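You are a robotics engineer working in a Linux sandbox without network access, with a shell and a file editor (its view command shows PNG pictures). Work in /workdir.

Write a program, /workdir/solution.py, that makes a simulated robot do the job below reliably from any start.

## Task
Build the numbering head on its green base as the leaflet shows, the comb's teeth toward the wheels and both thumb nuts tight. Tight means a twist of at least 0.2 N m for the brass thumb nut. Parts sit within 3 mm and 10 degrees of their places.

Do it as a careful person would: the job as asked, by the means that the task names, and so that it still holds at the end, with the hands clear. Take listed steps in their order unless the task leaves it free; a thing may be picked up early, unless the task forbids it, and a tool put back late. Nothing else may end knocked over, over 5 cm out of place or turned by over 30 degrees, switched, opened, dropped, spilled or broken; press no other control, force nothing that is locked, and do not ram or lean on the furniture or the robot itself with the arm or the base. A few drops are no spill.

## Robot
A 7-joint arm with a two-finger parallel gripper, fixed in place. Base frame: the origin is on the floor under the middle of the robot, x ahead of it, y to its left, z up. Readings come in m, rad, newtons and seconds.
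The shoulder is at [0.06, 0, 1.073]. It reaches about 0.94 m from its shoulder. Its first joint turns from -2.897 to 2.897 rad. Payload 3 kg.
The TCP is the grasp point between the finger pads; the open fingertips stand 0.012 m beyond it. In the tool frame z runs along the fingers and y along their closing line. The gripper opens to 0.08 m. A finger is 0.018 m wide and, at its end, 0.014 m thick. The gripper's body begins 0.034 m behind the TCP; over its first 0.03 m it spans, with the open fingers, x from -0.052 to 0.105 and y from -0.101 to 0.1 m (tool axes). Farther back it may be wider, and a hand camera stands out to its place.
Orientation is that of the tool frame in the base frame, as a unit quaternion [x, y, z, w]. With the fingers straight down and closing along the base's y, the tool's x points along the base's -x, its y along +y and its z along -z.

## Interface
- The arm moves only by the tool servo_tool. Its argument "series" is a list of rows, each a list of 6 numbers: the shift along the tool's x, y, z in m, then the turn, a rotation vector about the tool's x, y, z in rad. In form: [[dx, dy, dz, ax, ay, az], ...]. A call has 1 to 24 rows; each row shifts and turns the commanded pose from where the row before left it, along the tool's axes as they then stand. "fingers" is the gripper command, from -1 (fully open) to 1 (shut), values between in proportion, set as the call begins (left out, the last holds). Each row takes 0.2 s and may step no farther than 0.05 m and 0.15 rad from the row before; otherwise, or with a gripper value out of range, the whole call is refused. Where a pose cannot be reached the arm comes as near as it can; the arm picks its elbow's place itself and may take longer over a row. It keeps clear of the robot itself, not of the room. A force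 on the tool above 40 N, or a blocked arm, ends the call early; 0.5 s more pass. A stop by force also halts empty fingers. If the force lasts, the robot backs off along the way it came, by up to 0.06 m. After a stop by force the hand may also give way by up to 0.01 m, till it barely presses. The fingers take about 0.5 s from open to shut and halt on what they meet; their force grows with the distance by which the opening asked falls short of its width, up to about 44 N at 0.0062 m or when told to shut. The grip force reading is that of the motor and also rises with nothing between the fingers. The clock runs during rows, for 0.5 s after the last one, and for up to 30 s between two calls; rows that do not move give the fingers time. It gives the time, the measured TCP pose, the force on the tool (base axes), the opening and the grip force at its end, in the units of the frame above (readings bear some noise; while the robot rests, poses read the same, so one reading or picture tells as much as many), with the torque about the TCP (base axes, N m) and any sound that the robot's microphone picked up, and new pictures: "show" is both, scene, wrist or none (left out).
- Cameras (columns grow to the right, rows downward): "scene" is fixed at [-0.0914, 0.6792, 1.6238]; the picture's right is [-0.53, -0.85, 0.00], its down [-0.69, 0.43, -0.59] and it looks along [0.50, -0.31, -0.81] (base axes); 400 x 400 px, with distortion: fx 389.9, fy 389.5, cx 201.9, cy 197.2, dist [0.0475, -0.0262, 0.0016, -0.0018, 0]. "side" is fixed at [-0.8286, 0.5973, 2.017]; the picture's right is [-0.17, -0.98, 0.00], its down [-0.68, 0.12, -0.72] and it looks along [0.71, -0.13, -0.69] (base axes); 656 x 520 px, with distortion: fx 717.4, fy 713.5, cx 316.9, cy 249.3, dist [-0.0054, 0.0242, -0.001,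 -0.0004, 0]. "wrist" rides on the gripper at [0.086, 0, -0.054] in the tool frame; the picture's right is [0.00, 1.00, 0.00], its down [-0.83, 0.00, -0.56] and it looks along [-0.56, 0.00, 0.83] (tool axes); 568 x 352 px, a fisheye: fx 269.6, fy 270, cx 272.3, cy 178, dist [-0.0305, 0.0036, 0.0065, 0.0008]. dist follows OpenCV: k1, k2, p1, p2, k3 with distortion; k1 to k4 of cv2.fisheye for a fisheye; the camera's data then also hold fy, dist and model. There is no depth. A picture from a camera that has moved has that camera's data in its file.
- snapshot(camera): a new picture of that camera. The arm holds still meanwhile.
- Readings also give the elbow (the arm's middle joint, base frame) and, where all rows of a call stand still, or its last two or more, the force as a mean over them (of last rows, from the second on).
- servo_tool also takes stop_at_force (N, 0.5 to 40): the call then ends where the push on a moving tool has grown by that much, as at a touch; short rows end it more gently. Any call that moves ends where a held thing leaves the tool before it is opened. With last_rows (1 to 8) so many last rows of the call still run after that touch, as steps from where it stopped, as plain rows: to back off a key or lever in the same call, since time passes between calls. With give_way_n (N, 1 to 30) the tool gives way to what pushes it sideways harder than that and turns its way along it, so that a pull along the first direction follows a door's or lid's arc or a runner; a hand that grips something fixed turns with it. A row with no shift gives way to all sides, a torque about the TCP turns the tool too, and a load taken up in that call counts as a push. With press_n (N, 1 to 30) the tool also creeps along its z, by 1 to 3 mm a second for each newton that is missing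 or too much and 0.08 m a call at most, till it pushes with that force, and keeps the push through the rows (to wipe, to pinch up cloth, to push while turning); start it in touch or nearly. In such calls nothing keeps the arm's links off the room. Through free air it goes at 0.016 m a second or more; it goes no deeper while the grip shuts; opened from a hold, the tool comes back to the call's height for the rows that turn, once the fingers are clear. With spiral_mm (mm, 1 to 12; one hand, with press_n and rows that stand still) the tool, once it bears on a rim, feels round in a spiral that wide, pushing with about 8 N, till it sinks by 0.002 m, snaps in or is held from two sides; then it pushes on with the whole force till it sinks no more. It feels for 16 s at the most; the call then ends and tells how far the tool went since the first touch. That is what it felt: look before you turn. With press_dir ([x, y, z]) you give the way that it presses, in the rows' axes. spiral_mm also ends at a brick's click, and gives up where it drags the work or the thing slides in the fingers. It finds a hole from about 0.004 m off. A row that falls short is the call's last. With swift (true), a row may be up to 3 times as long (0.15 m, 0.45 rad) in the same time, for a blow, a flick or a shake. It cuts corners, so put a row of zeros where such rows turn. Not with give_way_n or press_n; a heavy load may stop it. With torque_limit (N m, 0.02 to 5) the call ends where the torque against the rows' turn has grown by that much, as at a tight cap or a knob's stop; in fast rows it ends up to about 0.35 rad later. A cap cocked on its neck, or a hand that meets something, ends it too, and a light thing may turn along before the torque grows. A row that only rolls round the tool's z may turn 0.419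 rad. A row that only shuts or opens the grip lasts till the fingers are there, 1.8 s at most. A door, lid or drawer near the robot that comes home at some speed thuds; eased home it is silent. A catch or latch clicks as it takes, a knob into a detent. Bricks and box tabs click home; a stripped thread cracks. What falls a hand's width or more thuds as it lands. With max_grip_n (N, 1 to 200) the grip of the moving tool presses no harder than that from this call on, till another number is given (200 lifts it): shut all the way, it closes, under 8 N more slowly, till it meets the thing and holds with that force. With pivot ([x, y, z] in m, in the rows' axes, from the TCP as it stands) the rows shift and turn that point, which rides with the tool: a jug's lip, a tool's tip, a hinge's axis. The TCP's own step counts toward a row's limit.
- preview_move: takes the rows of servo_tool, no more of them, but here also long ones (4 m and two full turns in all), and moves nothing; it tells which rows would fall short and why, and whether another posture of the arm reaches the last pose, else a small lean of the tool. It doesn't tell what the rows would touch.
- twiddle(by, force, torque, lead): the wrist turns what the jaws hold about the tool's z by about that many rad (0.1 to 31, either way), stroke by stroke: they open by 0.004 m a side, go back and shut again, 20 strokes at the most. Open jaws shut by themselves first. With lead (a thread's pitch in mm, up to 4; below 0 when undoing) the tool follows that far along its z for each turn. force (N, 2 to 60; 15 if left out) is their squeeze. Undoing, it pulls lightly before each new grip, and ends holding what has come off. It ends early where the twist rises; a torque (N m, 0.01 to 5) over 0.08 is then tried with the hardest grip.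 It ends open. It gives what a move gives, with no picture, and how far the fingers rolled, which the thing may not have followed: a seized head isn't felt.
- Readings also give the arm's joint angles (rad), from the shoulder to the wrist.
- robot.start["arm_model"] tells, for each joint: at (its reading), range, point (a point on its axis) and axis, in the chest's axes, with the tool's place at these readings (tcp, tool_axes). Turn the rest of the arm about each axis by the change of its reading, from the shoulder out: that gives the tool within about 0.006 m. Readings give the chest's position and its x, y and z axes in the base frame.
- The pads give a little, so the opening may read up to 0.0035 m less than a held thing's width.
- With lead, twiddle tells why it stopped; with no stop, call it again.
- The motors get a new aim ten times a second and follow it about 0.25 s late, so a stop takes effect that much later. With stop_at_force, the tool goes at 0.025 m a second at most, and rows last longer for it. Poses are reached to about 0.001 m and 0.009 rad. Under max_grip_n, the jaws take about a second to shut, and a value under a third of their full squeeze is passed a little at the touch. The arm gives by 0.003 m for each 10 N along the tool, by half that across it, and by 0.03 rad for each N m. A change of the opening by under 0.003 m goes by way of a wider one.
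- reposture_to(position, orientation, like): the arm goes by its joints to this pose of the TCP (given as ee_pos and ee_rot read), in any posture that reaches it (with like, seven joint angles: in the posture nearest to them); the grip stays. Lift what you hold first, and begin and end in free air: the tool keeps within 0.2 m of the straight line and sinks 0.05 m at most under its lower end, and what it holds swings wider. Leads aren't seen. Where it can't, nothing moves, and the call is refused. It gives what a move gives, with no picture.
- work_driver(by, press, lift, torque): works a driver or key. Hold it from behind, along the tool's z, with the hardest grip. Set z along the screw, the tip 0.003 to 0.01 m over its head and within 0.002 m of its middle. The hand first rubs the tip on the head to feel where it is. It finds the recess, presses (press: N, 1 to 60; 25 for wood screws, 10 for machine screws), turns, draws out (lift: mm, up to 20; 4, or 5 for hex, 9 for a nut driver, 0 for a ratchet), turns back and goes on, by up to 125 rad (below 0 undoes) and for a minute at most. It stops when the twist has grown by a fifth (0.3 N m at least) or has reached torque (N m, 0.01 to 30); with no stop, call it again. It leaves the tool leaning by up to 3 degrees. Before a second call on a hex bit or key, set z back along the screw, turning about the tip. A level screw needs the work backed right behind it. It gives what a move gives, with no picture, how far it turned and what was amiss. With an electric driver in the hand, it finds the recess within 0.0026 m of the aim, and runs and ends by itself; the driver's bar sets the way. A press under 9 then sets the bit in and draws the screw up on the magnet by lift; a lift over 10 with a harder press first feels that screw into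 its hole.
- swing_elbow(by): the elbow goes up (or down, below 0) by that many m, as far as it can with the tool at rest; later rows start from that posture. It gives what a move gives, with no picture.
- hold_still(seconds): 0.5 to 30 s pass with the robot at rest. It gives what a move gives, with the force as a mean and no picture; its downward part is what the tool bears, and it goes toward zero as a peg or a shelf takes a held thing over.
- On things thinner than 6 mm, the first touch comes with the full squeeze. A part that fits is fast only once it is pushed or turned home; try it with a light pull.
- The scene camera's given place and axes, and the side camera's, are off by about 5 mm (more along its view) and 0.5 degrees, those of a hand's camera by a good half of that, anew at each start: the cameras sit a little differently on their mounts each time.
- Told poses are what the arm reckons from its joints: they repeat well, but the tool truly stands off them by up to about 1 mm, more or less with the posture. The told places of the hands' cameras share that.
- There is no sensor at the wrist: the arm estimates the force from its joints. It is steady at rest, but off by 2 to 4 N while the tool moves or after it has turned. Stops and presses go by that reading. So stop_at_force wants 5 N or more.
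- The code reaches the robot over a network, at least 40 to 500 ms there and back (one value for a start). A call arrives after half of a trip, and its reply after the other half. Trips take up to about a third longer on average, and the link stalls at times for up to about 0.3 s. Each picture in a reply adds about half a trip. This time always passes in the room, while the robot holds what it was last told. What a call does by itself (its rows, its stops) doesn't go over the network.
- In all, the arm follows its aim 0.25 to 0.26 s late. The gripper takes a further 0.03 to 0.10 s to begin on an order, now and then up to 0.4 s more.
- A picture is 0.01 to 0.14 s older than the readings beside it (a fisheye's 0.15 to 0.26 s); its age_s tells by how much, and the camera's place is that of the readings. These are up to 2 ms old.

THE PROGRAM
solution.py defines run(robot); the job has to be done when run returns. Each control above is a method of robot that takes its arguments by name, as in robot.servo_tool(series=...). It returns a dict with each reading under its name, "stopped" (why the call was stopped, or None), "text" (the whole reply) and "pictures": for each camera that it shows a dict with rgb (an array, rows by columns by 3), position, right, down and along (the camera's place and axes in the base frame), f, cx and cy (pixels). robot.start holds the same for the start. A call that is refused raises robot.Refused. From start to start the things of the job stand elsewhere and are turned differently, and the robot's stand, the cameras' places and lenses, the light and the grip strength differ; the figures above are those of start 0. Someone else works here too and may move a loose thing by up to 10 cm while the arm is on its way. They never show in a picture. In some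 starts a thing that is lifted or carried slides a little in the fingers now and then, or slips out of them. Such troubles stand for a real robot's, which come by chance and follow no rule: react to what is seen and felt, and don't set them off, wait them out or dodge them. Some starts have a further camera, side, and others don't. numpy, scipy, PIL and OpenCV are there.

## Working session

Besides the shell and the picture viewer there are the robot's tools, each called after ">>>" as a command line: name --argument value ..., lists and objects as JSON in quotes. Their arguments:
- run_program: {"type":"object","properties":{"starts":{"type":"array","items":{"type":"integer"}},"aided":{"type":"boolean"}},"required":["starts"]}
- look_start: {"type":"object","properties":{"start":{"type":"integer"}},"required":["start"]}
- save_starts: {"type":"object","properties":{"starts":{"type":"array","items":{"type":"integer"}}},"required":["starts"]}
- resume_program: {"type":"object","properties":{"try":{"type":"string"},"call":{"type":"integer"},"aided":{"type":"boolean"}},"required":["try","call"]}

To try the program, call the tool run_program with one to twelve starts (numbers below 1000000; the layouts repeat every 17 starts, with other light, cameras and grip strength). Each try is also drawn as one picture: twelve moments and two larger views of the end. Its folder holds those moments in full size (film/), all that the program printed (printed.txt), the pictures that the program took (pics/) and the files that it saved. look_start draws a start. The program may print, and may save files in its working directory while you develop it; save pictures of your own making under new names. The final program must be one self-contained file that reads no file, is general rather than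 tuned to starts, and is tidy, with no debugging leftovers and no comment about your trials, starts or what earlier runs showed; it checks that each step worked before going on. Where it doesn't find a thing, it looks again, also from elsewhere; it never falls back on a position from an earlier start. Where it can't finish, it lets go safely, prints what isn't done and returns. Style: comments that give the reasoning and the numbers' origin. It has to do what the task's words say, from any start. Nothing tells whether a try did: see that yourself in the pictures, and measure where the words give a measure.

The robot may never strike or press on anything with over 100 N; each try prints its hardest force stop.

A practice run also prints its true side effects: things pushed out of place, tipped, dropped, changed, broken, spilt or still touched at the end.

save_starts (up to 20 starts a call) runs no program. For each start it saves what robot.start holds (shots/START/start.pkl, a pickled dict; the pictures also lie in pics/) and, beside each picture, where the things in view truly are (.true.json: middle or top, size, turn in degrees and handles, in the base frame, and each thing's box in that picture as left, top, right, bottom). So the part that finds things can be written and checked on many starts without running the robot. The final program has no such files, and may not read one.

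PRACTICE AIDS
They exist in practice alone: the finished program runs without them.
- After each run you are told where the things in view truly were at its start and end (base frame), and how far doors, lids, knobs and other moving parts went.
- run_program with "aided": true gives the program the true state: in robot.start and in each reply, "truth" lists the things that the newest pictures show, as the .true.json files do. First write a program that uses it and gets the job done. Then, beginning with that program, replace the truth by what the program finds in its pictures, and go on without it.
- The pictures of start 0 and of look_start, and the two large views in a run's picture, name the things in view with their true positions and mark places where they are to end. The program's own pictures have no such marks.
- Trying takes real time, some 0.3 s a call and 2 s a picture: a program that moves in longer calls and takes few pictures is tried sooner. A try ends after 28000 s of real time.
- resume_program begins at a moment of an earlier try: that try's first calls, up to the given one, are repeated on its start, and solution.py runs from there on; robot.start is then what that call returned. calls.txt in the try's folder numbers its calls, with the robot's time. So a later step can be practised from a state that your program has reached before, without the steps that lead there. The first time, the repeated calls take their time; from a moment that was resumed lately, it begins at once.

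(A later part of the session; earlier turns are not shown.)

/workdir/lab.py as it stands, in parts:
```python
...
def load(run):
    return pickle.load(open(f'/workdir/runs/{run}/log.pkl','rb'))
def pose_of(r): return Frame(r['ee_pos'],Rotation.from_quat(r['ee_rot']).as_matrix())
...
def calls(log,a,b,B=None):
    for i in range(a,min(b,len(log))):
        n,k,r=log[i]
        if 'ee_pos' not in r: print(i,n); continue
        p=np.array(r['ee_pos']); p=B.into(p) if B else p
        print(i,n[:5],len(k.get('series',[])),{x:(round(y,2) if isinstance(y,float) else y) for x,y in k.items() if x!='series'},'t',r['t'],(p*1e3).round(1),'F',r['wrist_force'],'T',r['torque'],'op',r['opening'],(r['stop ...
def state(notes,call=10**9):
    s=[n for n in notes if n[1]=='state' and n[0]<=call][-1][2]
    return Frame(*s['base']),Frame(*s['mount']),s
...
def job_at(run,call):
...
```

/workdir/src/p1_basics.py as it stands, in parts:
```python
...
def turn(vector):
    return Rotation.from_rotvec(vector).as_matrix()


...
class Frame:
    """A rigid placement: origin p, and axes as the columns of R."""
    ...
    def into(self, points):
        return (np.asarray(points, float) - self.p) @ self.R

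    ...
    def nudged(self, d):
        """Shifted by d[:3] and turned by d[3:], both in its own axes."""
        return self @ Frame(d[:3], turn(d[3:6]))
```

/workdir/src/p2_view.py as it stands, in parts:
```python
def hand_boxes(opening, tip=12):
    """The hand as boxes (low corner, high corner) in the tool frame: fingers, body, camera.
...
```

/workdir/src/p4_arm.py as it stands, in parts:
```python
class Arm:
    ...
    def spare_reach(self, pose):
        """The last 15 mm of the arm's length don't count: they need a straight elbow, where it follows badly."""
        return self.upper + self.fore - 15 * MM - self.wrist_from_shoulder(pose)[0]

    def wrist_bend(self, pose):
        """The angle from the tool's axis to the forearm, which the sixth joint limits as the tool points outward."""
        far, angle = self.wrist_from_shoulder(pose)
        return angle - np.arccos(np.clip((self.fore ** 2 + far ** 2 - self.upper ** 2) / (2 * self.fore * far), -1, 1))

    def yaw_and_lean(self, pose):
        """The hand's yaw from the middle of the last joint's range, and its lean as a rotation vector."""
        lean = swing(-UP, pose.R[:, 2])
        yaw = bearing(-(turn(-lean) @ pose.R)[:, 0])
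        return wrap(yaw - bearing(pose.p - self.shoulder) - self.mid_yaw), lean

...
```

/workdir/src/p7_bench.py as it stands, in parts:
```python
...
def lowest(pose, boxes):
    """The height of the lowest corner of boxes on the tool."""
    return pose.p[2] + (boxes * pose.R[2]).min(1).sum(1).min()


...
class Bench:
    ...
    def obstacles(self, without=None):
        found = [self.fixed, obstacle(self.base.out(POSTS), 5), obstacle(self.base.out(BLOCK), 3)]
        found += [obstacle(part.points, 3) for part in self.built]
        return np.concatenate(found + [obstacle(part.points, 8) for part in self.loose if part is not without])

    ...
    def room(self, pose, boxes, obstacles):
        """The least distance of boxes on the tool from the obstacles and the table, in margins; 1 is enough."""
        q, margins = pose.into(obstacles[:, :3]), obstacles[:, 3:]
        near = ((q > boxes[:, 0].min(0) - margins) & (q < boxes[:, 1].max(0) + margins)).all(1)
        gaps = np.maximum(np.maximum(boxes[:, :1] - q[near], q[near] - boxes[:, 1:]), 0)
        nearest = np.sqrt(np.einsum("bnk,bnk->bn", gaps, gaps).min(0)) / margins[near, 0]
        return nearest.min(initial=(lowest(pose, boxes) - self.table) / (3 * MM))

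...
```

```bash
cd /workdir; grep -n -i "40 N\|above\|force on the tool r\|TROUBLE" runs/028_start174/dev.txt | cut -c1-330 | head; ls runs/028_start174; grep -n -i "force" runs/028_start174/calls.txt | grep -v "changed by" | head -5 | cut -c1-300
```

```text
167:   short stopped in row 11: the force on the tool passed its limit at 40 N (the readings are from after the stop); the commanded pose is now the measured one [ -76.69 -217.48  -35.77  130.65   -6.29  220.76] [-2.0, -1.3, -3.1] [0.38, 0.515, 0.38, 2.271, 0.136, -0.082, -0.524]
calls.txt
dev.txt
film
film.png
log.pkl
pics
printed.txt
solution.py
```

```bash
cd /workdir; cat src/p8_eyes.py; cat dev/rec.py; cat lab.py
```

```text
def locate_base(robot, arm):
    """Finds the base, and gives its rough frame and the hand's picture of it."""
    views = [View(picture) for name, picture in robot.start["pictures"].items() if name != "wrist"]
    start = bearing(arm.pose.p - arm.shoulder)
    for attempt in range(6):
        # The fixed cameras give the way to it; a bench's usual height will do to aim the hand's camera.
        score, base = base_match(views, at_height(arm.shoulder, 0.77), 0.95)
        if attempt and score < 0.05:
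            base = Frame(at_height(arm.shoulder, 0.77) + 0.55 * heading(start + 0.7 * (attempt // 2) * (-1) ** attempt))
        R = tool_axes(bearing(base.p - arm.shoulder), 0.3)
        arm.go(*arm.between(arm.aim, arm.aimed_at(base.p, 0.48, R)), still=2)
        views.append(arm.look())
        score, base = base_match(views[-1:], base.p, 0.4)
        LOG('base', score, base.p)  #DEV
        if score > 0.05:
            return base, views[-1]
        views.insert(0, View(robot.snapshot(camera="scene")["pictures"]["scene"]))
    raise Trouble("the green base is nowhere to be seen")


def facing_outward(arm, base):
    """The yaw across the base's row of posts that points away from the robot."""
    across = base.R[:, 1]
    return bearing(across * np.sign(across @ (base.p - arm.shoulder)))


def calibrate(arm, views, base):
    """Fits the base's place and the camera's mount together, from pictures with the hand turned differently."""
    def seen_as(x, i):
        return (views[i].tool.moved(x[12 + 3 * i:15 + 3 * i]) @ arm.mount.nudged(x[6:12])).inverse() @ base.nudged(x)

    # Spreads of the base's pose, of the mount's, and of the arm's own error at each picture.
    sigma = [0.01, 0.01, 0.005, 0, 0, 0.05] + [4 * MM] * 3 + [0.007] * 3 + [ARM_ERROR] * 3 * len(views)
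    x = solve(BASE, views, seen_as, sigma, (18, 10, 5, 4, 3, 2, 1.5, 1.5))
    arm.mount = arm.mount.nudged(x[6:12])
    for i, view in enumerate(views):
        view.eye = view.tool.moved(x[12 + 3 * i:15 + 3 * i]) @ arm.mount
    return base.nudged(x)


def tray_tops(views, base):
    """Points on top of the wooden trays, which are 12 mm high and the only warm-coloured things over 70 cm2."""
    grid = top_grid(base.raised(12 * MM - BASE_HEIGHT), 0.55, 0.4, 6 * MM)
    warm, count = 0, 0
    for view in views:
        rgb, seen = view.colours(grid)
        red, yellow, _ = tint(rgb)
        warm, count = warm + seen * (red + yellow > 0.3), count + seen
    blobs = cv2.findContours(np.uint8(warm > 0.7 * count), cv2.RETR_EXTERNAL, cv2.CHAIN_APPROX_SIMPLE)[0]
    wood = np.zeros(grid.shape[:2], np.uint8)
    cv2.drawContours(wood, [cv2.convexHull(blob) for blob in blobs if cv2.contourArea(blob) > 200], -1, 1, cv2.FILLED)
    return grid[wood > 0]


def find_parts(kind, views, bench):
    """The parts of a kind that wait on the table, from the surest on."""
    found = []
    for guess in outline_matches(kind, views, bench.base.raised(kind.rests - BASE_HEIGHT), 0.55, 0.4, 14):
        score, frame = best_fit(kind, views, [guess], 2 * MM, MM, reaches=(3, 2, 1.5))
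        on_base = (abs(bench.base.into(frame.p)[:2]) < (0.075, 0.05)).all()
        if score > 0.28 and not on_base and has_colour(kind, views, frame):
            found.append((score, Part(kind, teeth_side(views, frame)[0] if kind is COMB else frame, views)))
    LOG('  found', kind.name, np.array(sorted(-s for s, _ in found)))  #DEV
    return [part for _, part in sorted(found, key=first, reverse=True)]


def follow_base(views, bench, others):
    """Corrects the base's place, and tells whether it was seen. It stands loose, and the arm errs by its posture."""
    shape, known, hiding = BASE, bench.base, bench.built
    for i, part in enumerate(bench.built):
        if part.kind is PLATE:
            shape, known, hiding = PLATE.shape, part.frame, bench.built[i + 1:]
    views = [view.behind(hiding + others) for view in views]
    score, frame = fit(shape, views, known, [2 * MM, 2 * MM, ARM_ERROR, 0, 0, 0.02], (4, 3, 2, 1.5))
    if score < 0.6:
        far = fit(shape, views, known, [6 * MM, 6 * MM, ARM_ERROR, 0, 0, 0.06], (12, 8, 4, 3, 2, 1.5))
        score, frame = far if far[0] > score + 0.05 else (score, frame)
    LOG('  base sup %.2f' % score, known.into(frame.p) * 1e3, '%.1f' % np.degrees(rotvec(known.R.T @ frame.R)[2]))  #DEV
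    if score > 0.4:
        bench.move_base(frame @ known.inverse() @ bench.base)
    return score > 0.4


def fit_in_hand(kind, held, view):
    """Where a part is in the fingers: they centre it, but it may have slid or turned between the pads."""
    def placed(x, start):
        return Frame(x[:3], turn([x[3], x[4], 0])) @ start.spun(x[5])

    def tried(start):
        eye = view.eye.inverse() @ view.tool
        x = solve(kind.shape, [view], lambda x, i: eye @ placed(x, start), sigma, (8, 4, 3, 2, 1.5, 1.5))
        return support(kind.shape, [view], [view.tool @ placed(x, start)]), placed(x, start)

    sigma = [2 * MM, 0.5 * MM, 2 * MM, 0.005, 0.04, 0.1 if kind is RATCHET else 0.01 * bool(kind.repeats)]
    best = tried(held)
    if best[0] < 0.4:
        slides = itertools.product((0, -5 * MM, 5 * MM), (0, 5 * MM), (0, -0.15, 0.15, -0.35, 0.35))
        best = max([tried(placed([x, 0, z, 0, pitch, 0], held)) for x, z, pitch in slides], key=first)
    return best


import pickle as _pickle, time as _time
np.set_printoptions(linewidth=200, suppress=True, precision=2)
QUICK = False
class _Rec:
    def __init__(s, robot):
        s._r = robot; s.start = robot.start; s.Refused = robot.Refused; s.log = [('start', {}, robot.start)]; s.notes=[]
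        s.truth = robot.start.get('truth')
        s.known = []; s.tcp = np.zeros(3); s.base = None; s.watch()
    def watch(s):
        for t in s.truth or []:
            c = np.array(t['centre'])
            if np.linalg.norm(c - s.tcp) < 0.045 or (s.base is not None and flat_distance(c, s.base) < 0.05 and t['tilt'] < 5): continue
            if not any(k['name'] == t['name'] and np.linalg.norm(c - k['centre']) < 0.003 for k in s.known):
                s.known.append(t)
                if len(s.log) > 18: LOG('   NEW', t['name'], c * 1e3, 'yaw', t['yaw'], 'tilt', t['tilt'], 'call', len(s.log) - 1)
    def __getattr__(s, name):
        f = getattr(s._r, name)
        def call(**k):
            r = f(**k); s.log.append((name, k, r))
            if r.get('truth'): s.truth = r['truth']
            if 'ee_pos' in r: s.tcp = np.array(r['ee_pos'])
            if name == 'snapshot': s.watch()
            if r.get('sound'): LOG('   sound', r['sound'], 'call', len(s.log)-1)
            return r
        return call
def NOTE(*a): REC.notes.append((len(REC.log)-1,)+tuple((x.p,x.R) if isinstance(x,Frame) else x for x in a))
def LOG(*a):
    with open('dev.txt','a') as f: print(*a,file=f)
_KN={'ratchet':RATCHET,'steel':STEEL,'letter':BRASS,'sleeve':SLEEVE,'comb':COMB,'plate':PLATE,'nut':NUT}
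def ERR(kind,frame):
    T=[t for t in REC.truth or [] if any(n in t['name'] and k is kind for n,k in _KN.items())]
    if not T: return ''
    c=frame.out([0.006*(kind is COMB),0,-kind.height/2]); t=min(T,key=lambda t:np.linalg.norm(c-t['centre']))
    return 'err %s tilt %s'%(((c-t['centre'])*1e3).round(1),t['tilt'])+(' dyaw %.0f'%np.degrees(wrap(bearing(frame.R[:,0])-np.radians(t['yaw']))) if kind.flat_sides else '')
def STOCK(bench): LOG('stock',[(p.kind.name[-5:],*(p.middle*1e3).round().astype(int).tolist()) for p in bench.loose])
def NUTYAW():
    T=[t for t in REC.truth or [] if 'nut' in t['name'] and flat_distance(t['centre'],REC.tcp)<0.02]
    return [(t['centre'][2],t['yaw']) for t in T]
def SAVE(job):
    REC.base=job.bench.base.p
    F=lambda f:(f.p,f.R); b=job.bench
    REC.notes.append((len(REC.log)-1,'state',dict(mount=F(job.arm.mount),base=F(b.base),fixed=b.fixed,first=[(p.kind.name,F(p.frame)) for p in job.first_parts],steps=len(job.steps),loose=[(p.kind.name,F(p.frame)) for p in b.loose])))
_run = run
def run(robot):
    global REC
    REC = _Rec(robot)
    try: _run(REC)
    except (Exception, SystemExit) as e:
        import traceback; LOG(traceback.format_exc()); print('CRASH', repr(e))
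    finally:
        LOG('END t',[r['t'] for _,_,r in REC.log if 't' in r][-1],'cpu %.0f'%_time.process_time())
        _pickle.dump((REC.log, REC.notes), open('log.pkl', 'wb'))
"""Offline helpers: load the source pieces and recorded tries."""
import pickle,glob,json,sys,time
for f in sorted(glob.glob('/workdir/src/p*.py')): exec(compile(open(f).read(),f,'exec'))
def load(run):
    return pickle.load(open(f'/workdir/runs/{run}/log.pkl','rb'))
def pose_of(r): return Frame(r['ee_pos'],Rotation.from_quat(r['ee_rot']).as_matrix())
def view_at(log,i,mount=None):
    j=i
    while 'ee_pos' not in log[j][2]: j-=1
    v=View(log[i][2]['pictures']['wrist'])
    if mount is None: mount=pose_of(log[0][2]).inverse()@View(log[0][2]['pictures']['wrist']).eye
    v.mount=mount; v.opening=log[j][2]['opening']; v.ride(pose_of(log[j][2]),mount,v.opening)
    return v
def sheet(ims,name='a',cols=2):
    ims=[np.ascontiguousarray(np.clip(i,0,255).astype(np.uint8)) for i in ims]
    while len(ims)%cols: ims.append(ims[0]*0)
    cv2.imwrite(f'/workdir/view/{name}.png',np.vstack([np.hstack(ims[k:k+cols]) for k in range(0,len(ims),cols)])[...,::-1])
def label(im,t):
    im=np.ascontiguousarray(np.clip(im,0,255).astype(np.uint8)); cv2.putText(im,str(t),(5,18),0,0.55,(255,255,0),1); return im
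R9=[f'009_start{s}' for s in (1,2,3,6,7,8,11,12,15,19,25,27)]

def overlay(view,shape,frame,zoom=4,half=None,text=''):
    pts,px,n=draw(shape,view,view.eye.inverse()@frame)
    c=px.mean(0) if len(px) else view.centre
    half=half or 50
    M=np.float32([[zoom,0,(half-c[0])*zoom],[0,zoom,(half-c[1])*zoom]])
    im=cv2.warpAffine(view.rgb,M,(int(2*half*zoom),)*2,flags=cv2.INTER_CUBIC)
    im=label(255*(np.clip(im,0,255)/255)**0.75,text)
    for p in px: cv2.circle(im,tuple(np.round((p*zoom+M[:,2])*8).astype(int).tolist()),8,(0,255,0),-1,cv2.LINE_AA,3)
    return im
np.set_printoptions(linewidth=200,suppress=True,precision=2)
LOG=NOTE=STOCK=SAVE=NUTYAW=lambda *a:None
ERR=lambda *a:''
def calls(log,a,b,B=None):
    for i in range(a,min(b,len(log))):
        n,k,r=log[i]
        if 'ee_pos' not in r: print(i,n); continue
        p=np.array(r['ee_pos']); p=B.into(p) if B else p
        print(i,n[:5],len(k.get('series',[])),{x:(round(y,2) if isinstance(y,float) else y) for x,y in k.items() if x!='series'},'t',r['t'],(p*1e3).round(1),'F',r['wrist_force'],'T',r['torque'],'op',r['opening'],(r['stopped'] or '')[:38],r.get('sound') or '')
def state(notes,call=10**9):
    s=[n for n in notes if n[1]=='state' and n[0]<=call][-1][2]
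    return Frame(*s['base']),Frame(*s['mount']),s
class Rb: pass
def job_at(run,call):
    log,notes=load(run); B,M,s=state(notes,call)
    rb=Rb(); rb.start=log[0][2]; job=Job(rb); arm=job.arm; arm.mount=M
    arm.take_over([r for _,_,r in log[:call+1] if 'ee_pos' in r][-1])
    b=job.bench=Bench.__new__(Bench); b.__dict__.update({k:v for k,v in s.items() if k in('fixed',)}); b.failed=[]
    b.arm,b.base=arm,B; b.table,b.tips=B.p[2]-BASE_HEIGHT,B.p[2]+POST_TIP
    kinds={k.name:k for k,_ in STEPS}
    job.first_views=job.views=[view_at(log,i,M) for i in [i for i,c in enumerate(log) if c[0]=='snapshot'][1:4]]
    b.loose=[Part(kinds[n],Frame(*f),job.views) for n,f in s['loose']]
    job.steps=STEPS[16-s['steps']:]; b.built=[Part(k,B@p) for k,p in STEPS[:16-s['steps']]]
    return job,log,notes
```

```bash
cd /workdir; grep -B1 "teeth margin" runs/0[12]*/dev.txt | grep "hover comb" | grep -v "dyaw -\?[0-2]$" | cut -c1-170; sed -n 150,185p runs/028_start174/dev.txt | cut -c1-260
```

```text
runs/017_start107/dev.txt- hover comb sup 0.39 [ 5.5  -0.27  0.09] err [-8.3  0.4  0.6] tilt 0 dyaw -34
runs/017_start119/dev.txt- hover comb sup 0.56 [-0.93 -0.12  0.4 ] err [ 5.3 -6.   1.4] tilt 0 dyaw -89
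runs/028_start171/dev.txt- hover comb sup 0.72 [0.22 0.98 0.26] err [-6.6 -8.7 -0.5] tilt 0 dyaw -180
runs/028_start171/dev.txt- hover comb sup 0.54 [-0.6  -1.44  0.12] err [-8.9 -1.9 -0.4] tilt 0 dyaw 91
runs/028_start177/dev.txt- hover comb sup 0.70 [ 0.1   0.34 -0.19] err [6.1 5.2 2. ] tilt 0 dyaw 89
   twist 0.05 0.0262 25.1 4.5 [(0.853, -28.0)]
   twist 0.0 0.0262 25.0 8.5 [(0.853, -28.0)]
   twist -0.04 0.0259 22.5 6.6 [(0.853, -28.0)]
   twist -0.42 0.0251 23.5 0.6 [(0.853, -28.0)]
   twist 0.22 0.0246 24.8 1.3 [(0.853, -29.0)]
   twist 0.24 0.0246 24.5 1.2 [(0.853, -34.0)]
   twist 0.21 0.0259 27.0 5.3 [(0.853, -35.0)]
   twist -0.06 0.0262 24.5 2.5 [(0.853, -35.0)]
   twist -0.04 0.0262 24.2 6.4 [(0.853, -35.0)]
   twist 0.02 0.0259 22.4 3.1 [(0.853, -35.0)]
   twist -0.05 0.0253 23.2 3.5 [(0.853, -35.0)]
   twist -0.1 0.0246 24.4 4.7 [(0.853, -35.0)]
  base sup 0.64 [0.66 0.97 0.2 ] -0.1
 seat sup 0.41 [ 0.19 -0.45  0.51] True err [-1.1  1.  -0.3] tilt 0 t 583.6
STEP 16 thumb nut call 261
 hover thumb nut sup 0.70 [-1.45 -0.01  1.15] err [-1.  -0.   0.5] tilt 0
 pick thumb nut yaw -0.53 pitch -0.49 roll 0.00 spare 8 open 0.0456 pinch [2.12 0.   9.22] call 263
   short stopped in row 11: the force on the tool passed its limit at 40 N (the readings are from after the stop); the commanded pose is now the measured one [ -76.69 -217.48  -35.77  130.65   -6.29  220.76] [-2.0, -1.3, -3.1] [0.38, 0.515, 0.38, 2.271, 0.136,
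 hand sup 0.71 [ 0.37 -0.01  1.51] [-0.01  5.77 -0.  ] err [-0.1 -1.6 -1.3] tilt 0 op 0.0253
 hand sup 0.77 [-3.22 -0.01  2.26] [-0.01  0.32 -0.  ] err [ 0.7  2.8 -1.5] tilt 3 op 0.0253
 hand sup 0.74 [ 0.12 -0.01 -0.09] [-0.   -0.01  0.  ] err [-0.1  2.5 -1.6] tilt 3 op 0.0253
 set down thumb nut tilt 3 low -0.9 pitch -0.54 None
  inspect thumb nut [ 84.13 183.56 -23.23] sup 0.71 True tilt 0 err [ 0.1 -0.3 -0.8] tilt 0 call 283
 hover thumb nut sup 0.55 [-0.68  0.3   0.63] err [-0.6 -0.  -0.1] tilt 0
 pick thumb nut yaw -0.74 pitch 0.00 roll -0.00 spare 292 open 0.0456 pinch [-0.  0.  8.] call 286
 hand sup 0.67 [ 0.97  0.38 -0.8 ] [ 0.   -0.66 -0.  ] err [0.3 0.8 0.8] tilt 0 op 0.0256
  base sup 0.64 [0.54 7.   0.17] -4.7
 hand sup 0.70 [ 0.64  0.15 -0.43] [ 0.   -0.07  0.  ] err [0.7 0.  0.4] tilt 0 op 0.0256
  base sup 0.63 [-0.07  0.05  0.02] 0.0
   short stopped in row 3: the force on the tool changed by as much as was asked; the commanded pose now lies on the row's line, as far along as the tool got [ 0.88  1.05 -6.37 -1.79 -2.9  -0.45] [-1.7, -3.1, 2.3] [0.122, 0.878, 0.976, 1.768, -0.874, 0.984, -2
 thread False depth -0.3 drop 2 F [-1.7, -3.1, 2.3] yaw 2.10
   short stopped in row 3: the force on the tool changed by as much as was asked; the commanded pose now lies on the row's line, as far along as the tool got [-0.07 -0.04  8.   -0.01 -0.01  1.97] [3.4, 2.6, -0.5] [0.721, 0.583, 0.248, 1.812, -0.182, 0.768, 1.4
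  turned, sank 0.5 caught True rose 0.0 [3.4, 2.6, -0.5]
  base sup 0.62 [-0.61 -1.94  0.19] -0.2
 seat sup 0.41 [-0.26 -0.23  6.27] True err [ 0.2  1.  -0.5] tilt 0 t 661.0
 twiddle None 19.199 7 [(0.856, 34.0)] t 734.0
```

```bash
cd /workdir; cat src/p4_arm.py src/p7_bench.py
```

```text
class Arm:
    """Moves the tool to poses in the base frame, takes pictures and keeps the newest readings."""

    def __init__(self, robot):
        self.robot = robot
        self.take_over(robot.start)
        self.mount = self.pose.inverse() @ View(robot.start["pictures"]["wrist"]).eye
        model = robot.start["arm_model"]
        _, shoulder, _, elbow, wrist, _, _ = np.array(model["point"]) + robot.start["chest position"]
        self.shoulder = shoulder
        self.upper, self.fore = np.linalg.norm(elbow - shoulder), np.linalg.norm(wrist - elbow)
        x, y, z = self.pose.into(wrist)
        self.wrist_back, self.wrist_aside = -z, np.hypot(x, y)
        # The yaw, counted from the arm's bearing, at which the last joint is in mid-range.
        self.mid_yaw = -np.mean(model["range"][-1])
        self.least_bend = self.wrist_bend(self.pose) - (robot.start["joint angles"][5] - model["range"][5][0]) + 0.04

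    @property
    def pose(self):
        return Frame(self.now["ee_pos"], Rotation.from_quat(self.now["ee_rot"]).as_matrix())

    @property
    def opening(self):
        return self.now["opening"]

    def take_over(self, reply):
        """Goes on from the readings after a call whose commanded pose isn't known."""
        self.now = reply
        self.aim, self.settled = self.pose, 1

    def wrist_from_shoulder(self, pose):
        """How far the wrist is from the shoulder, and the angle between that way and the tool's axis."""
        x, y, z = pose.into(self.shoulder)
        across, along = np.hypot(x, y) - self.wrist_aside, -z - self.wrist_back
        return np.hypot(across, along), np.arctan2(across, along)

    def spare_reach(self, pose):
        """The last 15 mm of the arm's length don't count: they need a straight elbow, where it follows badly."""
        return self.upper + self.fore - 15 * MM - self.wrist_from_shoulder(pose)[0]

    def wrist_bend(self, pose):
        """The angle from the tool's axis to the forearm, which the sixth joint limits as the tool points outward."""
        far, angle = self.wrist_from_shoulder(pose)
        return angle - np.arccos(np.clip((self.fore ** 2 + far ** 2 - self.upper ** 2) / (2 * self.fore * far), -1, 1))

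    def yaw_and_lean(self, pose):
        """The hand's yaw from the middle of the last joint's range, and its lean as a rotation vector."""
        lean = swing(-UP, pose.R[:, 2])
        yaw = bearing(-(turn(-lean) @ pose.R)[:, 0])
        return wrap(yaw - bearing(pose.p - self.shoulder) - self.mid_yaw), lean

    def between(self, a, b, per_row=1):
        """Poses, so many to a row, on the line from the present pose a to b.

        The hand turns the way that its last joint can; that joint's reading tells which end of its range is near."""
        (yaw_a, lean_a), (yaw_b, lean_b) = self.yaw_and_lean(a), self.yaw_and_lean(b)
        by_joint = -self.now["joint angles"][6] - self.mid_yaw
        yaw_a = by_joint + wrap(yaw_a - by_joint)
        start = bearing(a.p - self.shoulder)
        spin = yaw_b - yaw_a + wrap(bearing(b.p - self.shoulder) - start)
        rows = int(max(np.linalg.norm(b.p - a.p) / 0.047, (abs(spin) + np.linalg.norm(lean_b - lean_a)) / 0.14)) + 1
        return [Frame(a.p + s * (b.p - a.p),
                      turn(lean_a + s * (lean_b - lean_a)) @ tool_axes(start + self.mid_yaw + yaw_a + s * spin))
                for s in np.linspace(0, 1, rows * per_row + 1)[1:]]

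    def rows(self, goals, step):
        """Rows along straight lines from the commanded pose through the goals."""
        rows, at = [], self.aim
        for goal in goals:
            shift, spin = goal.p - at.p, rotvec(at.R.T @ goal.R)
            n = int(np.ceil(max(np.linalg.norm(shift) / step, np.linalg.norm(spin) / 0.145, 1)))
            rows += [np.r_[(at.R @ turn(spin * i / n)).T @ shift / n, spin / n].tolist() for i in range(n)]
            at = goal
        return rows

    def go(self, *goals, step=0.048, still=0, **options):
        """Moves through the goals, and tells whether the tool arrived."""
        rows = self.rows(goals, step) + [STILL] * still
        for i in range(0, len(rows), 24):
            self.now = self.robot.servo_tool(series=rows[i:i + 24], **options)
            if self.now["stopped"]:
                break
        miss = goals[-1].inverse() @ self.pose
        error = np.r_[miss.p, rotvec(miss.R)]
        if self.now["stopped"] or np.linalg.norm(error[:3]) > 6 * MM or np.linalg.norm(error[3:]) > 0.04:
            LOG('   short', self.now["stopped"], error * 1e3, self.now["wrist_force"], self.now["joint angles"])  #DEV
            self.take_over(self.now)
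            return False
        # Rows add to the commanded pose, which isn't told: it lies between the goal and the reading.
        self.settled = min(self.settled + 1, 4)
        self.aim = goals[-1].nudged(error / self.settled)
        return True

    def grip(self, opening, force=200):
        """Sets the fingers, with the tool at rest; an opening of 0 grips with that force, or all they have."""
        self.now = self.robot.servo_tool(series=[STILL] * (2 if force == 200 else 6), fingers=fingers_for(opening), max_grip_n=force)

    def is_wound_up(self):
        """Long turns let the joints that roll the upper arm and the forearm drift, till the others run out of range."""
        return max(abs(self.now["joint angles"][i]) for i in (2, 4)) > 1.2

    def unwind(self, pose):
        """Goes by the joints to a pose with the fingers down, in the plain posture that the arm started in."""
        like = [bearing(pose.p - self.shoulder), 0, 0, self.robot.start["joint angles"][3], 0, self.robot.start["joint angles"][5], 0]
        with contextlib.suppress(self.robot.Refused):
            self.take_over(self.robot.reposture_to(position=pose.p.tolist(), like=like,
                                                   orientation=Rotation.from_matrix(pose.R).as_quat().tolist()))
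        LOG('  unwound', self.now["joint angles"], self.now["stopped"], self.now["t"])  #DEV

    def look(self):
        picture = self.robot.snapshot(camera="wrist")["pictures"]["wrist"]
        return View(picture).ride(self.pose, self.mount, self.opening)

    def aimed_at(self, point, distance, R):
        """The pose that has this point in the middle of the picture, drawn in where it is out of reach."""
        pose = Frame(point - R @ self.mount.out([0, 0, distance]), R)
        for _ in range(40):
            if self.spare_reach(pose) > 15 * MM:
                break
            pose = pose.moved(0.01 * heading(bearing(self.shoulder - pose.p)))
        return pose


def fingers_for(opening):
    return float(np.clip(1 - opening / 0.04, -1, 1))


# The base as the hand may meet it: its three posts, and the tops of its red plate and green block.
POSTS = np.array([(x * POST_PITCH + u, v, z) for x in (-1, 0, 1) for u, v in polygon(4 * MM, 6)
                  for z in np.arange(POST_TIP, 0, -5 * MM)])
BLOCK = MM * np.array([(x, y, z) for half_x, half_y, z in ((58, 16, 0), (76, 51, -4))
                       for x in np.linspace(-half_x, half_x, 27) for y in np.linspace(-half_y, half_y, half_y // 3 + 1)])
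# From the table under them: a tray's peg, of a collar and a short pin, and the plate's rest, a board with two ribs.
PEG = MM * np.array([(x, y, z) for radius, z in ((9, 21), (3.5, 27)) for x, y in polygon(radius, 10)])
REST = MM * np.array([(x, y, 16 if 22 < abs(x) < 36 else 4) for x in range(-50, 51, 5) for y in range(-25, 26, 5)])


def obstacle(points, margin):
    """Points, each with the distance that the hand should keep from it."""
    points = np.reshape(points, (-1, 3))
    return np.c_[points, np.full(len(points), margin * MM)]


def lowest(pose, boxes):
    """The height of the lowest corner of boxes on the tool."""
    return pose.p[2] + (boxes * pose.R[2]).min(1).sum(1).min()


def toe(R):
    """The way from the TCP to the fingertips' lowest point, which is a corner if the tool is pitched."""
    return R @ (8 * MM * np.clip(-R[2, 0] / 0.4, -1, 1), 0, 12 * MM)


def crowding(room):
    """The cost of having less room than the margins ask; a third of them is the least that will do."""
    return 2 * max(0, 1 - room) if room > 0.3 else np.inf


def stances(load, spot):
    """The placements, each with a cost, in which a load may be left on a spot of the table.

    The spot's axes tell which way is up. A part may be let go a little aslant, as it rights itself.
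    A tall one is best laid with its top away from the robot, as the hand can lean farthest that way."""
    closing, outward = np.pi / 2 - bearing(load.frame.R[1]), heading(bearing(spot.p))
    for yaw, slant, spin in itertools.product(np.arange(24) * np.pi / 12, (0, -0.06, 0.06), (closing, closing + np.pi, 0)):
        R = turn_z(yaw) @ turn([0, slant, 0]) @ spot.R @ turn_z(spin)
        body = load.kind.body @ R.T
        awry = load.kind.tall * (np.hypot(*R[:2, 2]) - R[:, 2] @ outward)
        yield 5 * abs(slant) + awry, Frame(spot.p - at_height(body.mean(0), body[:, 2].min()), R)


def holds(part, R, firm):
    """Where the pads may meet a part with the tool turned so, as (cost, point, width).

    A tall part is best held near its top. If the grip needn't be firm, it may also be end to end,
    over the comb's teeth, or off the plate's middle."""
    kind = part.kind
    toward_teeth, _, end_to_end = abs(R[:, 1] @ part.frame.R) > 0.9
    if end_to_end:
        return [(0.03 * abs(aside), part.middle + aside * MM * R[:, 0], kind.height) for aside in (0, -7, 7)]
    places = [(0, 0, 0)]
    if kind.tall:
        # The two low places lie half way between teeth, so that a pad bears on two.
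        teeth = 12 * (kind is COMB and toward_teeth and not firm)
        places += [(0, 3, 0), (0, 6, 0), (0, 9, 0), (teeth / 2, -23.5, teeth), (teeth / 2, -47.5, teeth)]
    elif kind is PLATE and not firm:
        places += [(x, 0, 0) for x in (-22, 22, -44, 44)]
    return [(0.02 * np.hypot(x, z), part.frame.out([x * MM, 0, z * MM - kind.pinch[0]]), kind.width + wider * MM)
            for x, z, wider in places]


class Bench:
    """What is on the table, and where that and the arm's reach let the hand go.

    Each obstacle's margin is about three times the doubt about its place.
    Costs are on the scale of the tool's lean in rad."""

    def __init__(self, arm, base, leaflet):
        self.arm, self.base = arm, base
        self.table, self.tips = base.p[2] - BASE_HEIGHT, base.p[2] + POST_TIP
        self.loose, self.built = [], []
        self.failed = []    # the tool's poses that didn't work in the present step
        sheet = top_grid(leaflet, LEAFLET[0] / 2, LEAFLET[1] / 2, 10 * MM).reshape(-1, 3)
        # The stand's back leg mirrors the sheet about its top edge.
        back = heading(bearing(leaflet.R[:, 1]))
        leg = sheet + 2 * np.outer((leaflet.out([0, LEAFLET[1] / 2, 0]) - sheet) @ back, back)
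        self.fixed = np.r_[obstacle(sheet, 12), obstacle(leg[::3], 20)]

    def note_rests(self, views):
        """Notes what the waiting parts lie on: the trays, their pegs and the plate's rest."""
        ratchets = [part.middle for part in self.loose if part.kind is RATCHET]
        pegs = ratchets + [part.middle for part in self.loose if part.kind in (STEEL, BRASS)]
        if len(ratchets) == 5:
            # Six pegs stand in two rows, whose middle lies between the farthest two; that gives the empty one.
            a, b = max(itertools.combinations(ratchets, 2), key=lambda pair: flat_distance(*pair))
            pegs.append(3 * (a + b) - sum(ratchets))
        rests = [tray_tops(views, self.base)] + [PEG + at_height(peg, self.table) for peg in pegs]
        rests += [Frame(at_height(part.frame.p, self.table), part.frame.R).out(REST) for part in self.loose if part.kind is PLATE]
        self.fixed = np.concatenate([self.fixed] + [obstacle(rest, 3) for rest in rests])

    def move_base(self, base):
        base = Frame(at_height(base.p, self.base.p[2]), turn_z(bearing(base.R[:, 0])))
        for part in self.built:
            part.frame = base @ self.base.inverse() @ part.frame
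        self.base = base

    def obstacles(self, without=None):
        found = [self.fixed, obstacle(self.base.out(POSTS), 5), obstacle(self.base.out(BLOCK), 3)]
        found += [obstacle(part.points, 3) for part in self.built]
        return np.concatenate(found + [obstacle(part.points, 8) for part in self.loose if part is not without])

    def settle(self, part):
        """Lays a part that was found nearly level flat on what is under it, whose height is better known."""
        axis, around = part.frame.R[:, 2], self.obstacles(part)
        if abs(axis[2]) > np.cos(0.1):
            R = turn(swing(axis, UP * np.sign(axis[2]))) @ part.frame.R
            part.frame = Frame(part.middle + R[:, 2] * part.kind.height / 2, R)
            under = around[np.linalg.norm(around[:, :2] - part.middle[:2], axis=1) < 8 * MM, 2]
            rise = min(np.r_[under, self.table] - part.points[:, 2].min(), key=abs)
            part.frame = part.frame.raised(rise * (abs(rise) < 3 * MM))

    def room(self, pose, boxes, obstacles):
        """The least distance of boxes on the tool from the obstacles and the table, in margins; 1 is enough."""
        q, margins = pose.into(obstacles[:, :3]), obstacles[:, 3:]
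        near = ((q > boxes[:, 0].min(0) - margins) & (q < boxes[:, 1].max(0) + margins)).all(1)
        gaps = np.maximum(np.maximum(boxes[:, :1] - q[near], q[near] - boxes[:, 1:]), 0)
        nearest = np.sqrt(np.einsum("bnk,bnk->bn", gaps, gaps).min(0)) / margins[near, 0]
        return nearest.min(initial=(lowest(pose, boxes) - self.table) / (3 * MM))

    def strain(self, pose, yaw=None):
        """How awkward a pose is for the arm; infinite where it is out of reach or the wrist's range."""
        if pose.R[2, 2] > -np.cos(1.1) or self.arm.wrist_bend(pose) < self.arm.least_bend:
            return np.inf
        (turned, lean), spare = self.arm.yaw_and_lean(pose), self.arm.spare_reach(pose)
        if spare < 0 or abs(turned) > 2.6 - 0.5 * np.linalg.norm(lean):
            return np.inf
        wanted = -self.arm.mid_yaw if yaw is None else yaw
        return np.linalg.norm(lean) + 0.05 * abs(turned - wanted) + 0.4 * max(0, 1 - spare / (15 * MM))

    def mistrust(self, pose):
        """The cost of a pose for being like those that have failed; after two of them, it isn't tried again."""
        like = sum(flat_distance(old.p, pose.p) < 0.04 and abs(old.R[:, 1] @ pose.R[:, 1]) > 0.93
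                   and old.R[:, 2] @ pose.R[:, 2] > 0.95 for old in self.failed)
        return (0, 1.5, np.inf)[min(like, 2)]

    def is_on_post(self, goal):
        return goal.p[2] > self.base.p[2]

    def approaches(self, part, goal):
        """Each way to turn the tool for a grip on a part, with the least that it will cost there and at the goal."""
        kind, tilt = part.kind, np.arccos(np.clip(goal.R[2, 2], -1, 1))
        # A nut is turned by the wrist, so it has to be held along the tool's axis.
        pitches = [0] if kind is NUT and self.is_on_post(goal) else np.arange(-32, 32) * np.pi / 32
        # The plate is taken across its width only; a roll lifts that end of the hand from what stands beside it.
        rolls = (0, -0.08, 0.08, -0.16, 0.16) if kind is PLATE else (0,)
        sides = [turn_z(side) for side in np.linspace(0, 2 * np.pi, kind.repeats or 24, endpoint=False)]
        ends = [turn([side * np.pi / 2, 0, 0]) for side in (-1, 1) if kind.tall and tilt > 1]
        for pitch, roll in itertools.product(pitches, rolls):
            askew = tool_axes(0, pitch) @ turn([roll, 0, 0])
            lean_at_goal = abs(abs(pitch) - tilt)
            ways = [(side, 2 * abs(roll), lean_at_goal) for side in sides if lean_at_goal < 1.2] + [(end, 0.3, 0) for end in ends]
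            for side, cost, later in ways:
                R = part.frame.R @ side @ askew
                if abs(R[2, 1]) < 0.5:
                    cost += self.strain(Frame(part.frame.p, R)) + self.mistrust(Frame(part.middle, R)) + abs(R[2, 1])
                    yield cost + max(later - 0.06, 0), cost, R

    def grip(self, part, R, around, firm):
        """The best grip on a part with the tool turned so, as (cost, pose, width, opening).

        A grip that is shallower, nearer to an end or less wide open is less sure but needs less room."""
        kind, best = part.kind, (np.inf, None, None, None)
        teeth = obstacle(part.frame.out(TEETH.points if kind is COMB else np.zeros((0, 3))), 3)
        # The pads have to come at least 3 mm down a flat part's rim.
        axis = part.frame.R[:, 2]
        highest_toe = min(kind.height / 2, 4 * MM) * abs(axis[2]) - abs(axis @ R[:, 1]) * kind.width / 2 - 3 * MM
        highest_toe = -5 * MM if kind.tall else highest_toe
        for (cost, pinch, width), shallow, slack in itertools.product(holds(part, R, firm), (0, 0.25, 0.5, 0.75, 1), (20, 10)):
            cost += 0.5 * shallow + 0.03 * (20 - slack)
            opening = width + slack * MM
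            if cost < best[0] and opening < 0.081:
                offset = shallow * (highest_toe * UP - toe(R)) @ R - (1 - shallow) * kind.pinch[1] * UP
                pose = Frame(pinch + R @ (offset * (1, 0, 1)), R)
                # The fingertips come down gently, so their last 2 mm may touch what the part lies on.
                room = self.room(pose, hand_boxes(opening, tip=10), around)
                if width == kind.width:
                    room = min(room, self.room(pose, hand_boxes(width, tip=10), teeth))
                if self.strain(pose) < np.inf:
                    best = min(best, (cost + crowding(room), pose, width, opening), key=first)
        return best

    def release(self, load, goal, yaw=None):
        """The best pose to let a load go at its goal, as (cost, pose).

        Where the hand doesn't fit there, it lets go as little higher as it can; on a post, that guides the part."""
        if self.is_on_post(goal):
            turns = {COMB: 1, PLATE: 2}.get(load.kind, 24)
            places = [(0, goal.spun(i * 2 * np.pi / turns)) for i in range(turns)]
            most, dear = np.clip(self.tips - 6 * MM - goal.p[2] + load.kind.height, 0, 60 * MM), 10
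        else:
            places, most, dear = stances(load, goal), (10 if load.kind.tall else 20) * MM, 100
        poses = [(cost, place @ load.frame.inverse()) for cost, place in places]
        poses = sorted(((cost + self.strain(pose, yaw), pose) for cost, pose in poses), key=first)
        boxes = np.r_[hand_boxes(load.width - 2 * MM), hand_boxes(load.width + RELEASE)]
        around, best = self.obstacles(), (np.inf, None)
        for drop, (strain, pose) in itertools.product(np.arange(0, most + 0.1 * MM, 2 * MM), poses):
            cost = strain + dear * drop
            if cost < best[0]:
                best = min(best, (cost + crowding(self.room(pose.raised(drop), boxes, around)), pose.raised(drop)), key=first)
        return best

    def plan(self, part, goal):
        """The best grip that also lets the part be put at its goal, as (pose, load, opening); None if there is none."""
        around = np.r_[self.obstacles(part), obstacle(part.points, 3)]
        best, releases = (np.inf, None), {}
        for least, cost, R in sorted(self.approaches(part, goal), key=first):
            if least >= best[0]:
                break
            extra, pose, width, opening = self.grip(part, R, around, self.is_on_post(goal))
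            if least + extra < best[0]:
                load = Load(part.kind, pose.inverse() @ part.frame, width)
                # From whichever side a round part is taken, it goes on alike.
                way = tuple(np.round(np.r_[load.frame.p, load.frame.R[:, 2], load.frame.R[:, 0] * part.kind.flat_sides], 4))
                if way not in releases:
                    releases[way] = self.release(load, goal)[0]
                best = min(best, (cost + extra + releases[way], (pose, load, opening)), key=first)
        return best[1]

    def openness(self, point, things):
        """How far a point is from the nearest thing, up to 0.1 m.

        Things over 40 mm high get in the way of the hand's body, and so count from 70 mm farther."""
        extra = 0.07 * (things[:, 2] > self.table + 0.04)
        return min((np.linalg.norm(things[:, :2] - point[:2], axis=1) - extra).min(), 0.1)

    def open_ways(self, part, around):
        """The shifts, of about half a part's size, that bump into nothing and leave it more in the open; the best first."""
        points, length = part.points, max(part.kind.radius, part.kind.height / 2) + 10 * MM
        walls = around[(around[:, 2] > points[:, 2].min() + 2 * MM) & (around[:, 2] < points[:, 2].max() + 30 * MM)]
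        outline = ConvexHull(points[:, :2]).equations

        def touched(shift):
            return np.sum(((walls[:, :2] - shift[:2]) @ outline[:, :2].T + outline[:, 2]).max(1) < 2 * MM)

        shifts = [length * heading(way) for way in np.arange(24) * np.pi / 12]
        gains = [(self.openness(part.middle + shift, around) - self.openness(part.middle, around), shift) for shift in shifts
                 if max(touched(share * shift) for share in (0.25, 0.5, 0.75, 1)) <= touched(0 * shift)]
        return [shift for gain, shift in sorted(gains, key=first, reverse=True) if gain > 3 * MM]

    def plan_drag(self, part):
        """How to draw a part out with the shut fingertips on top of it, as (pose, shift); None if there is no way."""
        around, boxes = self.obstacles(part), hand_boxes(0, tip=10)
        roof = ConvexHull(part.points).equations
        roof = roof[roof[:, 2] > 0.01]
        axes = [tool_axes(yaw, pitch) for yaw in np.arange(24) * np.pi / 12 for pitch in np.arange(-0.75, 1, 0.125)]
        for shift in self.open_ways(part, around):
            best, front = (np.inf, None), part.points[np.argmax(part.points @ shift)]
            for forward, R in itertools.product((0, 0.35, 0.7), axes):
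                touch = part.middle + forward * (front - part.middle)
                pose = Frame(at_height(touch, np.min(-(roof[:, :2] @ touch[:2] + roof[:, 3]) / roof[:, 2])) - toe(R), R)
                cost = 0.5 * forward + max(self.strain(pose), self.strain(pose.moved(shift))) + self.mistrust(pose)
                if cost < best[0]:
                    cost += crowding(min(self.room(pose.moved(share * shift), boxes, around) for share in (0, 0.5, 1)))
                    best = min(best, (cost, pose), key=first)
            if best[1]:
                return best[1], shift
        return None

    def cleared(self, pose, boxes, around):
        """A pose, raised till boxes on the tool have their margins and 10 mm more from what is under them."""
        while pose.p[2] < self.table + 0.35 and self.room(pose.raised(-10 * MM), boxes, around) < 1:
            pose = pose.raised(6 * MM)
        return pose

    def path(self, start, goal, boxes, carrying):
        """Poses up, across and down to a goal. What is carried is kept low, so that it wouldn't fall far.

        The hand's body always passes over the tallest loose part, as someone may have moved that."""
        around, poses, heights = self.obstacles(), [start] + self.arm.between(start, goal, 3), []
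        for pose in poses:
            pose = pose.raised(min(0, start.p[2] - pose.p[2]) if carrying else 0)
            pose = pose.raised(max(0, self.table + (45 if carrying else 90) * MM - lowest(pose, boxes)))
            heights.append(self.cleared(pose, boxes, around).p[2])
        # Each row is as high as all the way to its neighbours asks, and there are no dips between.
        heights = maximum_filter1d(heights, 5, mode="nearest")[::3]
        heights = np.minimum(np.maximum.accumulate(heights), np.maximum.accumulate(heights[::-1])[::-1])
        path = [Frame(at_height(pose.p, height), pose.R) for pose, height in zip(poses[::3], heights)]
        return path[int(heights[0] <= start.p[2]):] + [goal] * int(abs(heights[-1] - goal.p[2]) > 0.01 * MM)
```

```bash
cd /workdir; cat > k1.py <<'E'
from lab import *
log,notes=load('028_start174')
B,M,s=state(notes,262)
print(B.p,B.R[:,0])
calls(log,258,276,B)
for i in range(261,272):
    r=log[i][2]
    if 'joint angles' in r: print(i,r['joint angles'],r['elbow'],r['ee_pos'])
print(log[0][2]['arm_model']['range'])
E
python3 k1.py | cut -c1-260; cat runs/028_start174/printed.txt
```

```text
[0.47 0.5  0.77] [-0.7   0.71  0.  ]
258 servo 5 {} t 581.0 [-43.9  -0.9  92.5] F [-2.3, -0.5, 0.6] T [-0.09, -0.13, -0.04] op 0.0386  
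259 servo 2 {'fingers': 0.05, 'max_grip_n': 200} t 582.1 [-44.2  -0.8  92.3] F [-2.5, -0.4, 1.0] T [-0.12, -0.2, -0.13] op 0.0386  
260 servo 4 {} t 583.6 [-43.8  -0.6 117.5] F [0.1, -1.4, 1.7] T [0.03, 0.05, -0.04] op 0.0386  
261 snapshot
262 servo 18 {'fingers': -0.15} t 588.6 [-277.1 -176.6   16.3] F [-2.9, -2.7, 2.9] T [0.12, -0.21, -0.36] op 0.0456  
263 snapshot
264 servo 10 {'stop_at_force': 9} t 591.7 [-275.9 -175.6  -12.8] F [0.7, 0.9, 2.4] T [-0.26, 0.25, 0.21] op 0.0456  
265 servo 2 {'fingers': 1.0, 'max_grip_n': 200} t 593.0 [-276.  -175.6  -12.8] F [0.7, 1.1, 2.1] T [-0.24, 0.28, 0.1] op 0.0253  
266 servo 2 {} t 594.1 [-275.9 -175.6    2. ] F [0.3, 0.4, -0.2] T [-0.01, 0.14, 0.14] op 0.0253  
267 servo 17 {} t 596.9 [-79.6  32.5  76.8] F [-2.0, -1.3, -3.1] T [-0.45, -0.04, 0.06] op 0.0253 stopped in row 11: the force on the to 
268 servo 8 {} t 599.2 [ 82.  183.7   9.8] F [-0.9, 1.2, -1.7] T [-0.09, -0.09, 0.0] op 0.0253  
269 snapshot
270 servo 7 {} t 601.7 [ 81.7 184.8  11.8] F [2.5, 1.3, -1.4] T [-0.12, 0.38, 0.41] op 0.0253  
271 snapshot
272 servo 5 {} t 604.0 [ 79.2 188.2  12.7] F [1.9, 3.1, -1.0] T [-0.28, 0.19, 0.26] op 0.0253  
273 snapshot
274 servo 3 {} t 605.6 [ 78.7 188.   -7. ] F [1.3, 3.0, -0.7] T [-0.25, 0.2, 0.25] op 0.0253  
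275 servo 2 {'stop_at_force': 6} t 606.7 [ 79.6 188.  -12.7] F [-0.3, 0.3, 0.3] T [-0.06, 0.0, -0.02] op 0.0253  
262 [0.463, 1.218, 0.099, 1.028, 0.126, 0.433, -0.41] [0.347, 0.1521, 1.105] [0.7919, 0.429, 0.7855]
264 [0.466, 1.292, 0.103, 0.97, 0.122, 0.419, -0.414] [0.3479, 0.154, 1.0811] [0.7903, 0.4291, 0.7564]
265 [0.466, 1.292, 0.103, 0.97, 0.122, 0.419, -0.414] [0.3479, 0.154, 1.0811] [0.7904, 0.4291, 0.7564]
266 [0.464, 1.25, 0.103, 1.009, 0.122, 0.422, -0.412] [0.348, 0.153, 1.095] [0.7903, 0.4291, 0.7712]
267 [0.38, 0.515, 0.38, 2.271, 0.136, -0.082, -0.524] [0.255, 0.111, 1.3101] [0.5043, 0.4225, 0.846]
268 [0.627, 0.572, 0.447, 2.615, 0.168, -0.48, -0.517] [0.229, 0.166, 1.2981] [0.2832, 0.4313, 0.779]
270 [0.394, 0.611, 0.541, 2.615, -0.154, -0.414, -0.625] [0.2649, 0.131, 1.2909] [0.2826, 0.4303, 0.781]
[[-2.86234, 2.86234], [-1.72788, 1.72788], [-2.86234, 2.86234], [0.10472, 3.03687], [-2.86234, 2.86234], [-0.57596, 3.12414], [-3.64774, 2.07694]]
The numbering head is built and both thumb nuts are tight.
```

```bash
cd /workdir; cat > k2.py <<'E'
from lab import *
log,notes=load('028_start174')
B,M,s=state(notes,262)
job,_,_=job_at('028_start174',266)
P=pose_of(log[266][2])
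b=job.bench
print(log[267][2]['text'][:900])
for i,row in enumerate(log[267][1]['series']):
    P=P.nudged(np.array(row)) if False else Frame(P.p+P.R@row[:3],P.R@turn(row[3:]))
    hb=hand_boxes(0.0253)
    print(i+1,(B.into(P.p)*1e3).round(1),'lean',job.arm.yaw_and_lean(P),'spare %.0f'%(job.arm.spare_reach(P)*1e3),'bend %.2f'%(job.arm.wrist_bend(P)-job.arm.least_bend),'room %.1f'%b.room(P,hb,b.obstacles()), 'low %.0f'%((lowest(P,hb)-B.p[2])*1e3))
E
python3 k2.py | cut -c1-260; cat src/p1_basics.py | sed -n 60,115p
```

```text
t: 596.9
ee_pos: [0.5043, 0.4225, 0.846]
ee_rot: [-0.488, 0.838, 0.12, 0.214]
wrist_force: [-2.0, -1.3, -3.1]
torque: [-0.45, -0.04, 0.06]
opening: 0.0253
grip_force: 42.3
joint angles: [0.38, 0.515, 0.38, 2.271, 0.136, -0.082, -0.524]
elbow: [0.255, 0.111, 1.3101]
joints allow a turn about the tool's z of: [3.491, -4.363]
chest position: [-0.0001, -0.0001, 1.073]
chest axes: [[1.0, 0.0002, 0.0], [-0.0002, 1.0, 0.0001], [0.0, -0.0001, 1.0]]
stops so far: 1, the hardest at 40 N
stopped in row 11: the force on the tool passed its limit at 40 N (the readings are from after the stop); the commanded pose is now the measured one
1 [-276.  -175.7   41.2] lean (np.float64(-0.5321407847554767), array([ 0.35, -0.34,  0.  ])) spare 19 bend 0.98 room 17.1 low 26
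2 [-243.5 -142.7   41.3] lean (np.float64(-0.5135388842041104), array([ 0.36, -0.32,  0.  ])) spare 57 bend 0.85 room 16.5 low 26
3 [-210.9 -109.8   41.5] lean (np.float64(-0.4979007497956278), array([ 0.37, -0.3 ,  0.  ])) spare 94 bend 0.75 room 18.8 low 26
4 [-178.4  -76.9   53.6] lean (np.float64(-0.4855967416510443), array([ 0.38, -0.28,  0.  ])) spare 133 bend 0.69 room 22.8 low 38
5 [-162.2  -60.4   68.7] lean (np.float64(-0.4808164022723589), array([ 0.39, -0.27,  0.  ])) spare 153 bend 0.67 room 27.9 low 54
6 [-146.   -44.    83.8] lean (np.float64(-0.47705436388030265), array([ 0.39, -0.26,  0.  ])) spare 174 bend 0.66 room 5.5 low 69
7 [-113.4  -11.    83.9] lean (np.float64(-0.4729221938575563), array([ 0.4 , -0.24,  0.  ])) spare 209 bend 0.60 room 5.9 low 69
8 [-80.9  21.9  84.1] lean (np.float64(-0.47368770937736215), array([ 0.42, -0.22,  0.  ])) spare 243 bend 0.54 room 0.3 low 69
9 [-64.6  38.4  66.2] lean (np.float64(-0.47616676738670494), array([ 0.42, -0.21,  0.  ])) spare 256 bend 0.47 room 5.4 low 51
10 [-48.3  55.   48.3] lean (np.float64(-0.4801046168548435), array([ 0.43, -0.2 ,  0.  ])) spare 268 bend 0.41 room 6.7 low 33
11 [-15.7  87.9  42.5] lean (np.float64(-0.49254737150865635), array([ 0.44, -0.18,  0.  ])) spare 297 bend 0.33 room 19.1 low 27
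12 [ 16.8 120.9  42.7] lean (np.float64(-0.5116904555189419), array([ 0.45, -0.16,  0.  ])) spare 325 bend 0.27 room 19.1 low 27
13 [ 49.4 153.8  42.8] lean (np.float64(-0.5380511682522355), array([ 0.46, -0.14,  0.  ])) spare 350 bend 0.21 room 19.2 low 28
14 [ 81.9 186.8  43. ] lean (np.float64(-0.5719179549821058), array([ 0.47, -0.12,  0.  ])) spare 373 bend 0.15 room 19.3 low 28
15 [ 82.  186.9  11.3] lean (np.float64(-0.5721159264416644), array([ 0.47, -0.12,  0.  ])) spare 360 bend 0.08 room 8.7 low -4
16 [ 82.  186.9  11.3] lean (np.float64(-0.5721159264416644), array([ 0.47, -0.12,  0.  ])) spare 360 bend 0.08 room 8.7 low -4
17 [ 82.  186.9  11.3] lean (np.float64(-0.5721159264416644), array([ 0.47, -0.12,  0.  ])) spare 360 bend 0.08 room 8.7 low -4
def heading(angle):
    return np.array([np.cos(angle), np.sin(angle), 0.0])


def flat_distance(a, b):
    return float(np.hypot(a[0] - b[0], a[1] - b[1]))


def at_height(p, z):
    return np.array([p[0], p[1], z])


def swing(a, b):
    """The rotation vector of the shortest turn from direction a to direction b."""
    axis = np.cross(a, b)
    return unit(axis) * np.arctan2(np.linalg.norm(axis), np.dot(a, b))


def tool_axes(yaw, pitch=0.0):
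    """Fingers down with the camera looking toward yaw; a positive pitch raises the camera."""
    return turn_z(yaw) @ np.diag([-1.0, 1.0, -1.0]) @ turn([0, pitch, 0])


class Frame:
    """A rigid placement: origin p, and axes as the columns of R."""

    def __init__(self, p=(0, 0, 0), R=np.eye(3)):
        self.p, self.R = np.array(p, float), np.array(R, float)

    def __matmul__(self, other):
        return Frame(self.p + self.R @ other.p, self.R @ other.R)

    def inverse(self):
        return Frame(-self.R.T @ self.p, self.R.T)

    def out(self, points):
        return np.asarray(points, float) @ self.R.T + self.p

    def into(self, points):
        return (np.asarray(points, float) - self.p) @ self.R

    def moved(self, shift):
        return Frame(self.p + shift, self.R)

    def raised(self, height):
        return self.moved(height * UP)

    def spun(self, angle):
        return Frame(self.p, self.R @ turn_z(angle))

    def nudged(self, d):
        """Shifted by d[:3] and turned by d[3:], both in its own axes."""
        return self @ Frame(d[:3], turn(d[3:6]))
```

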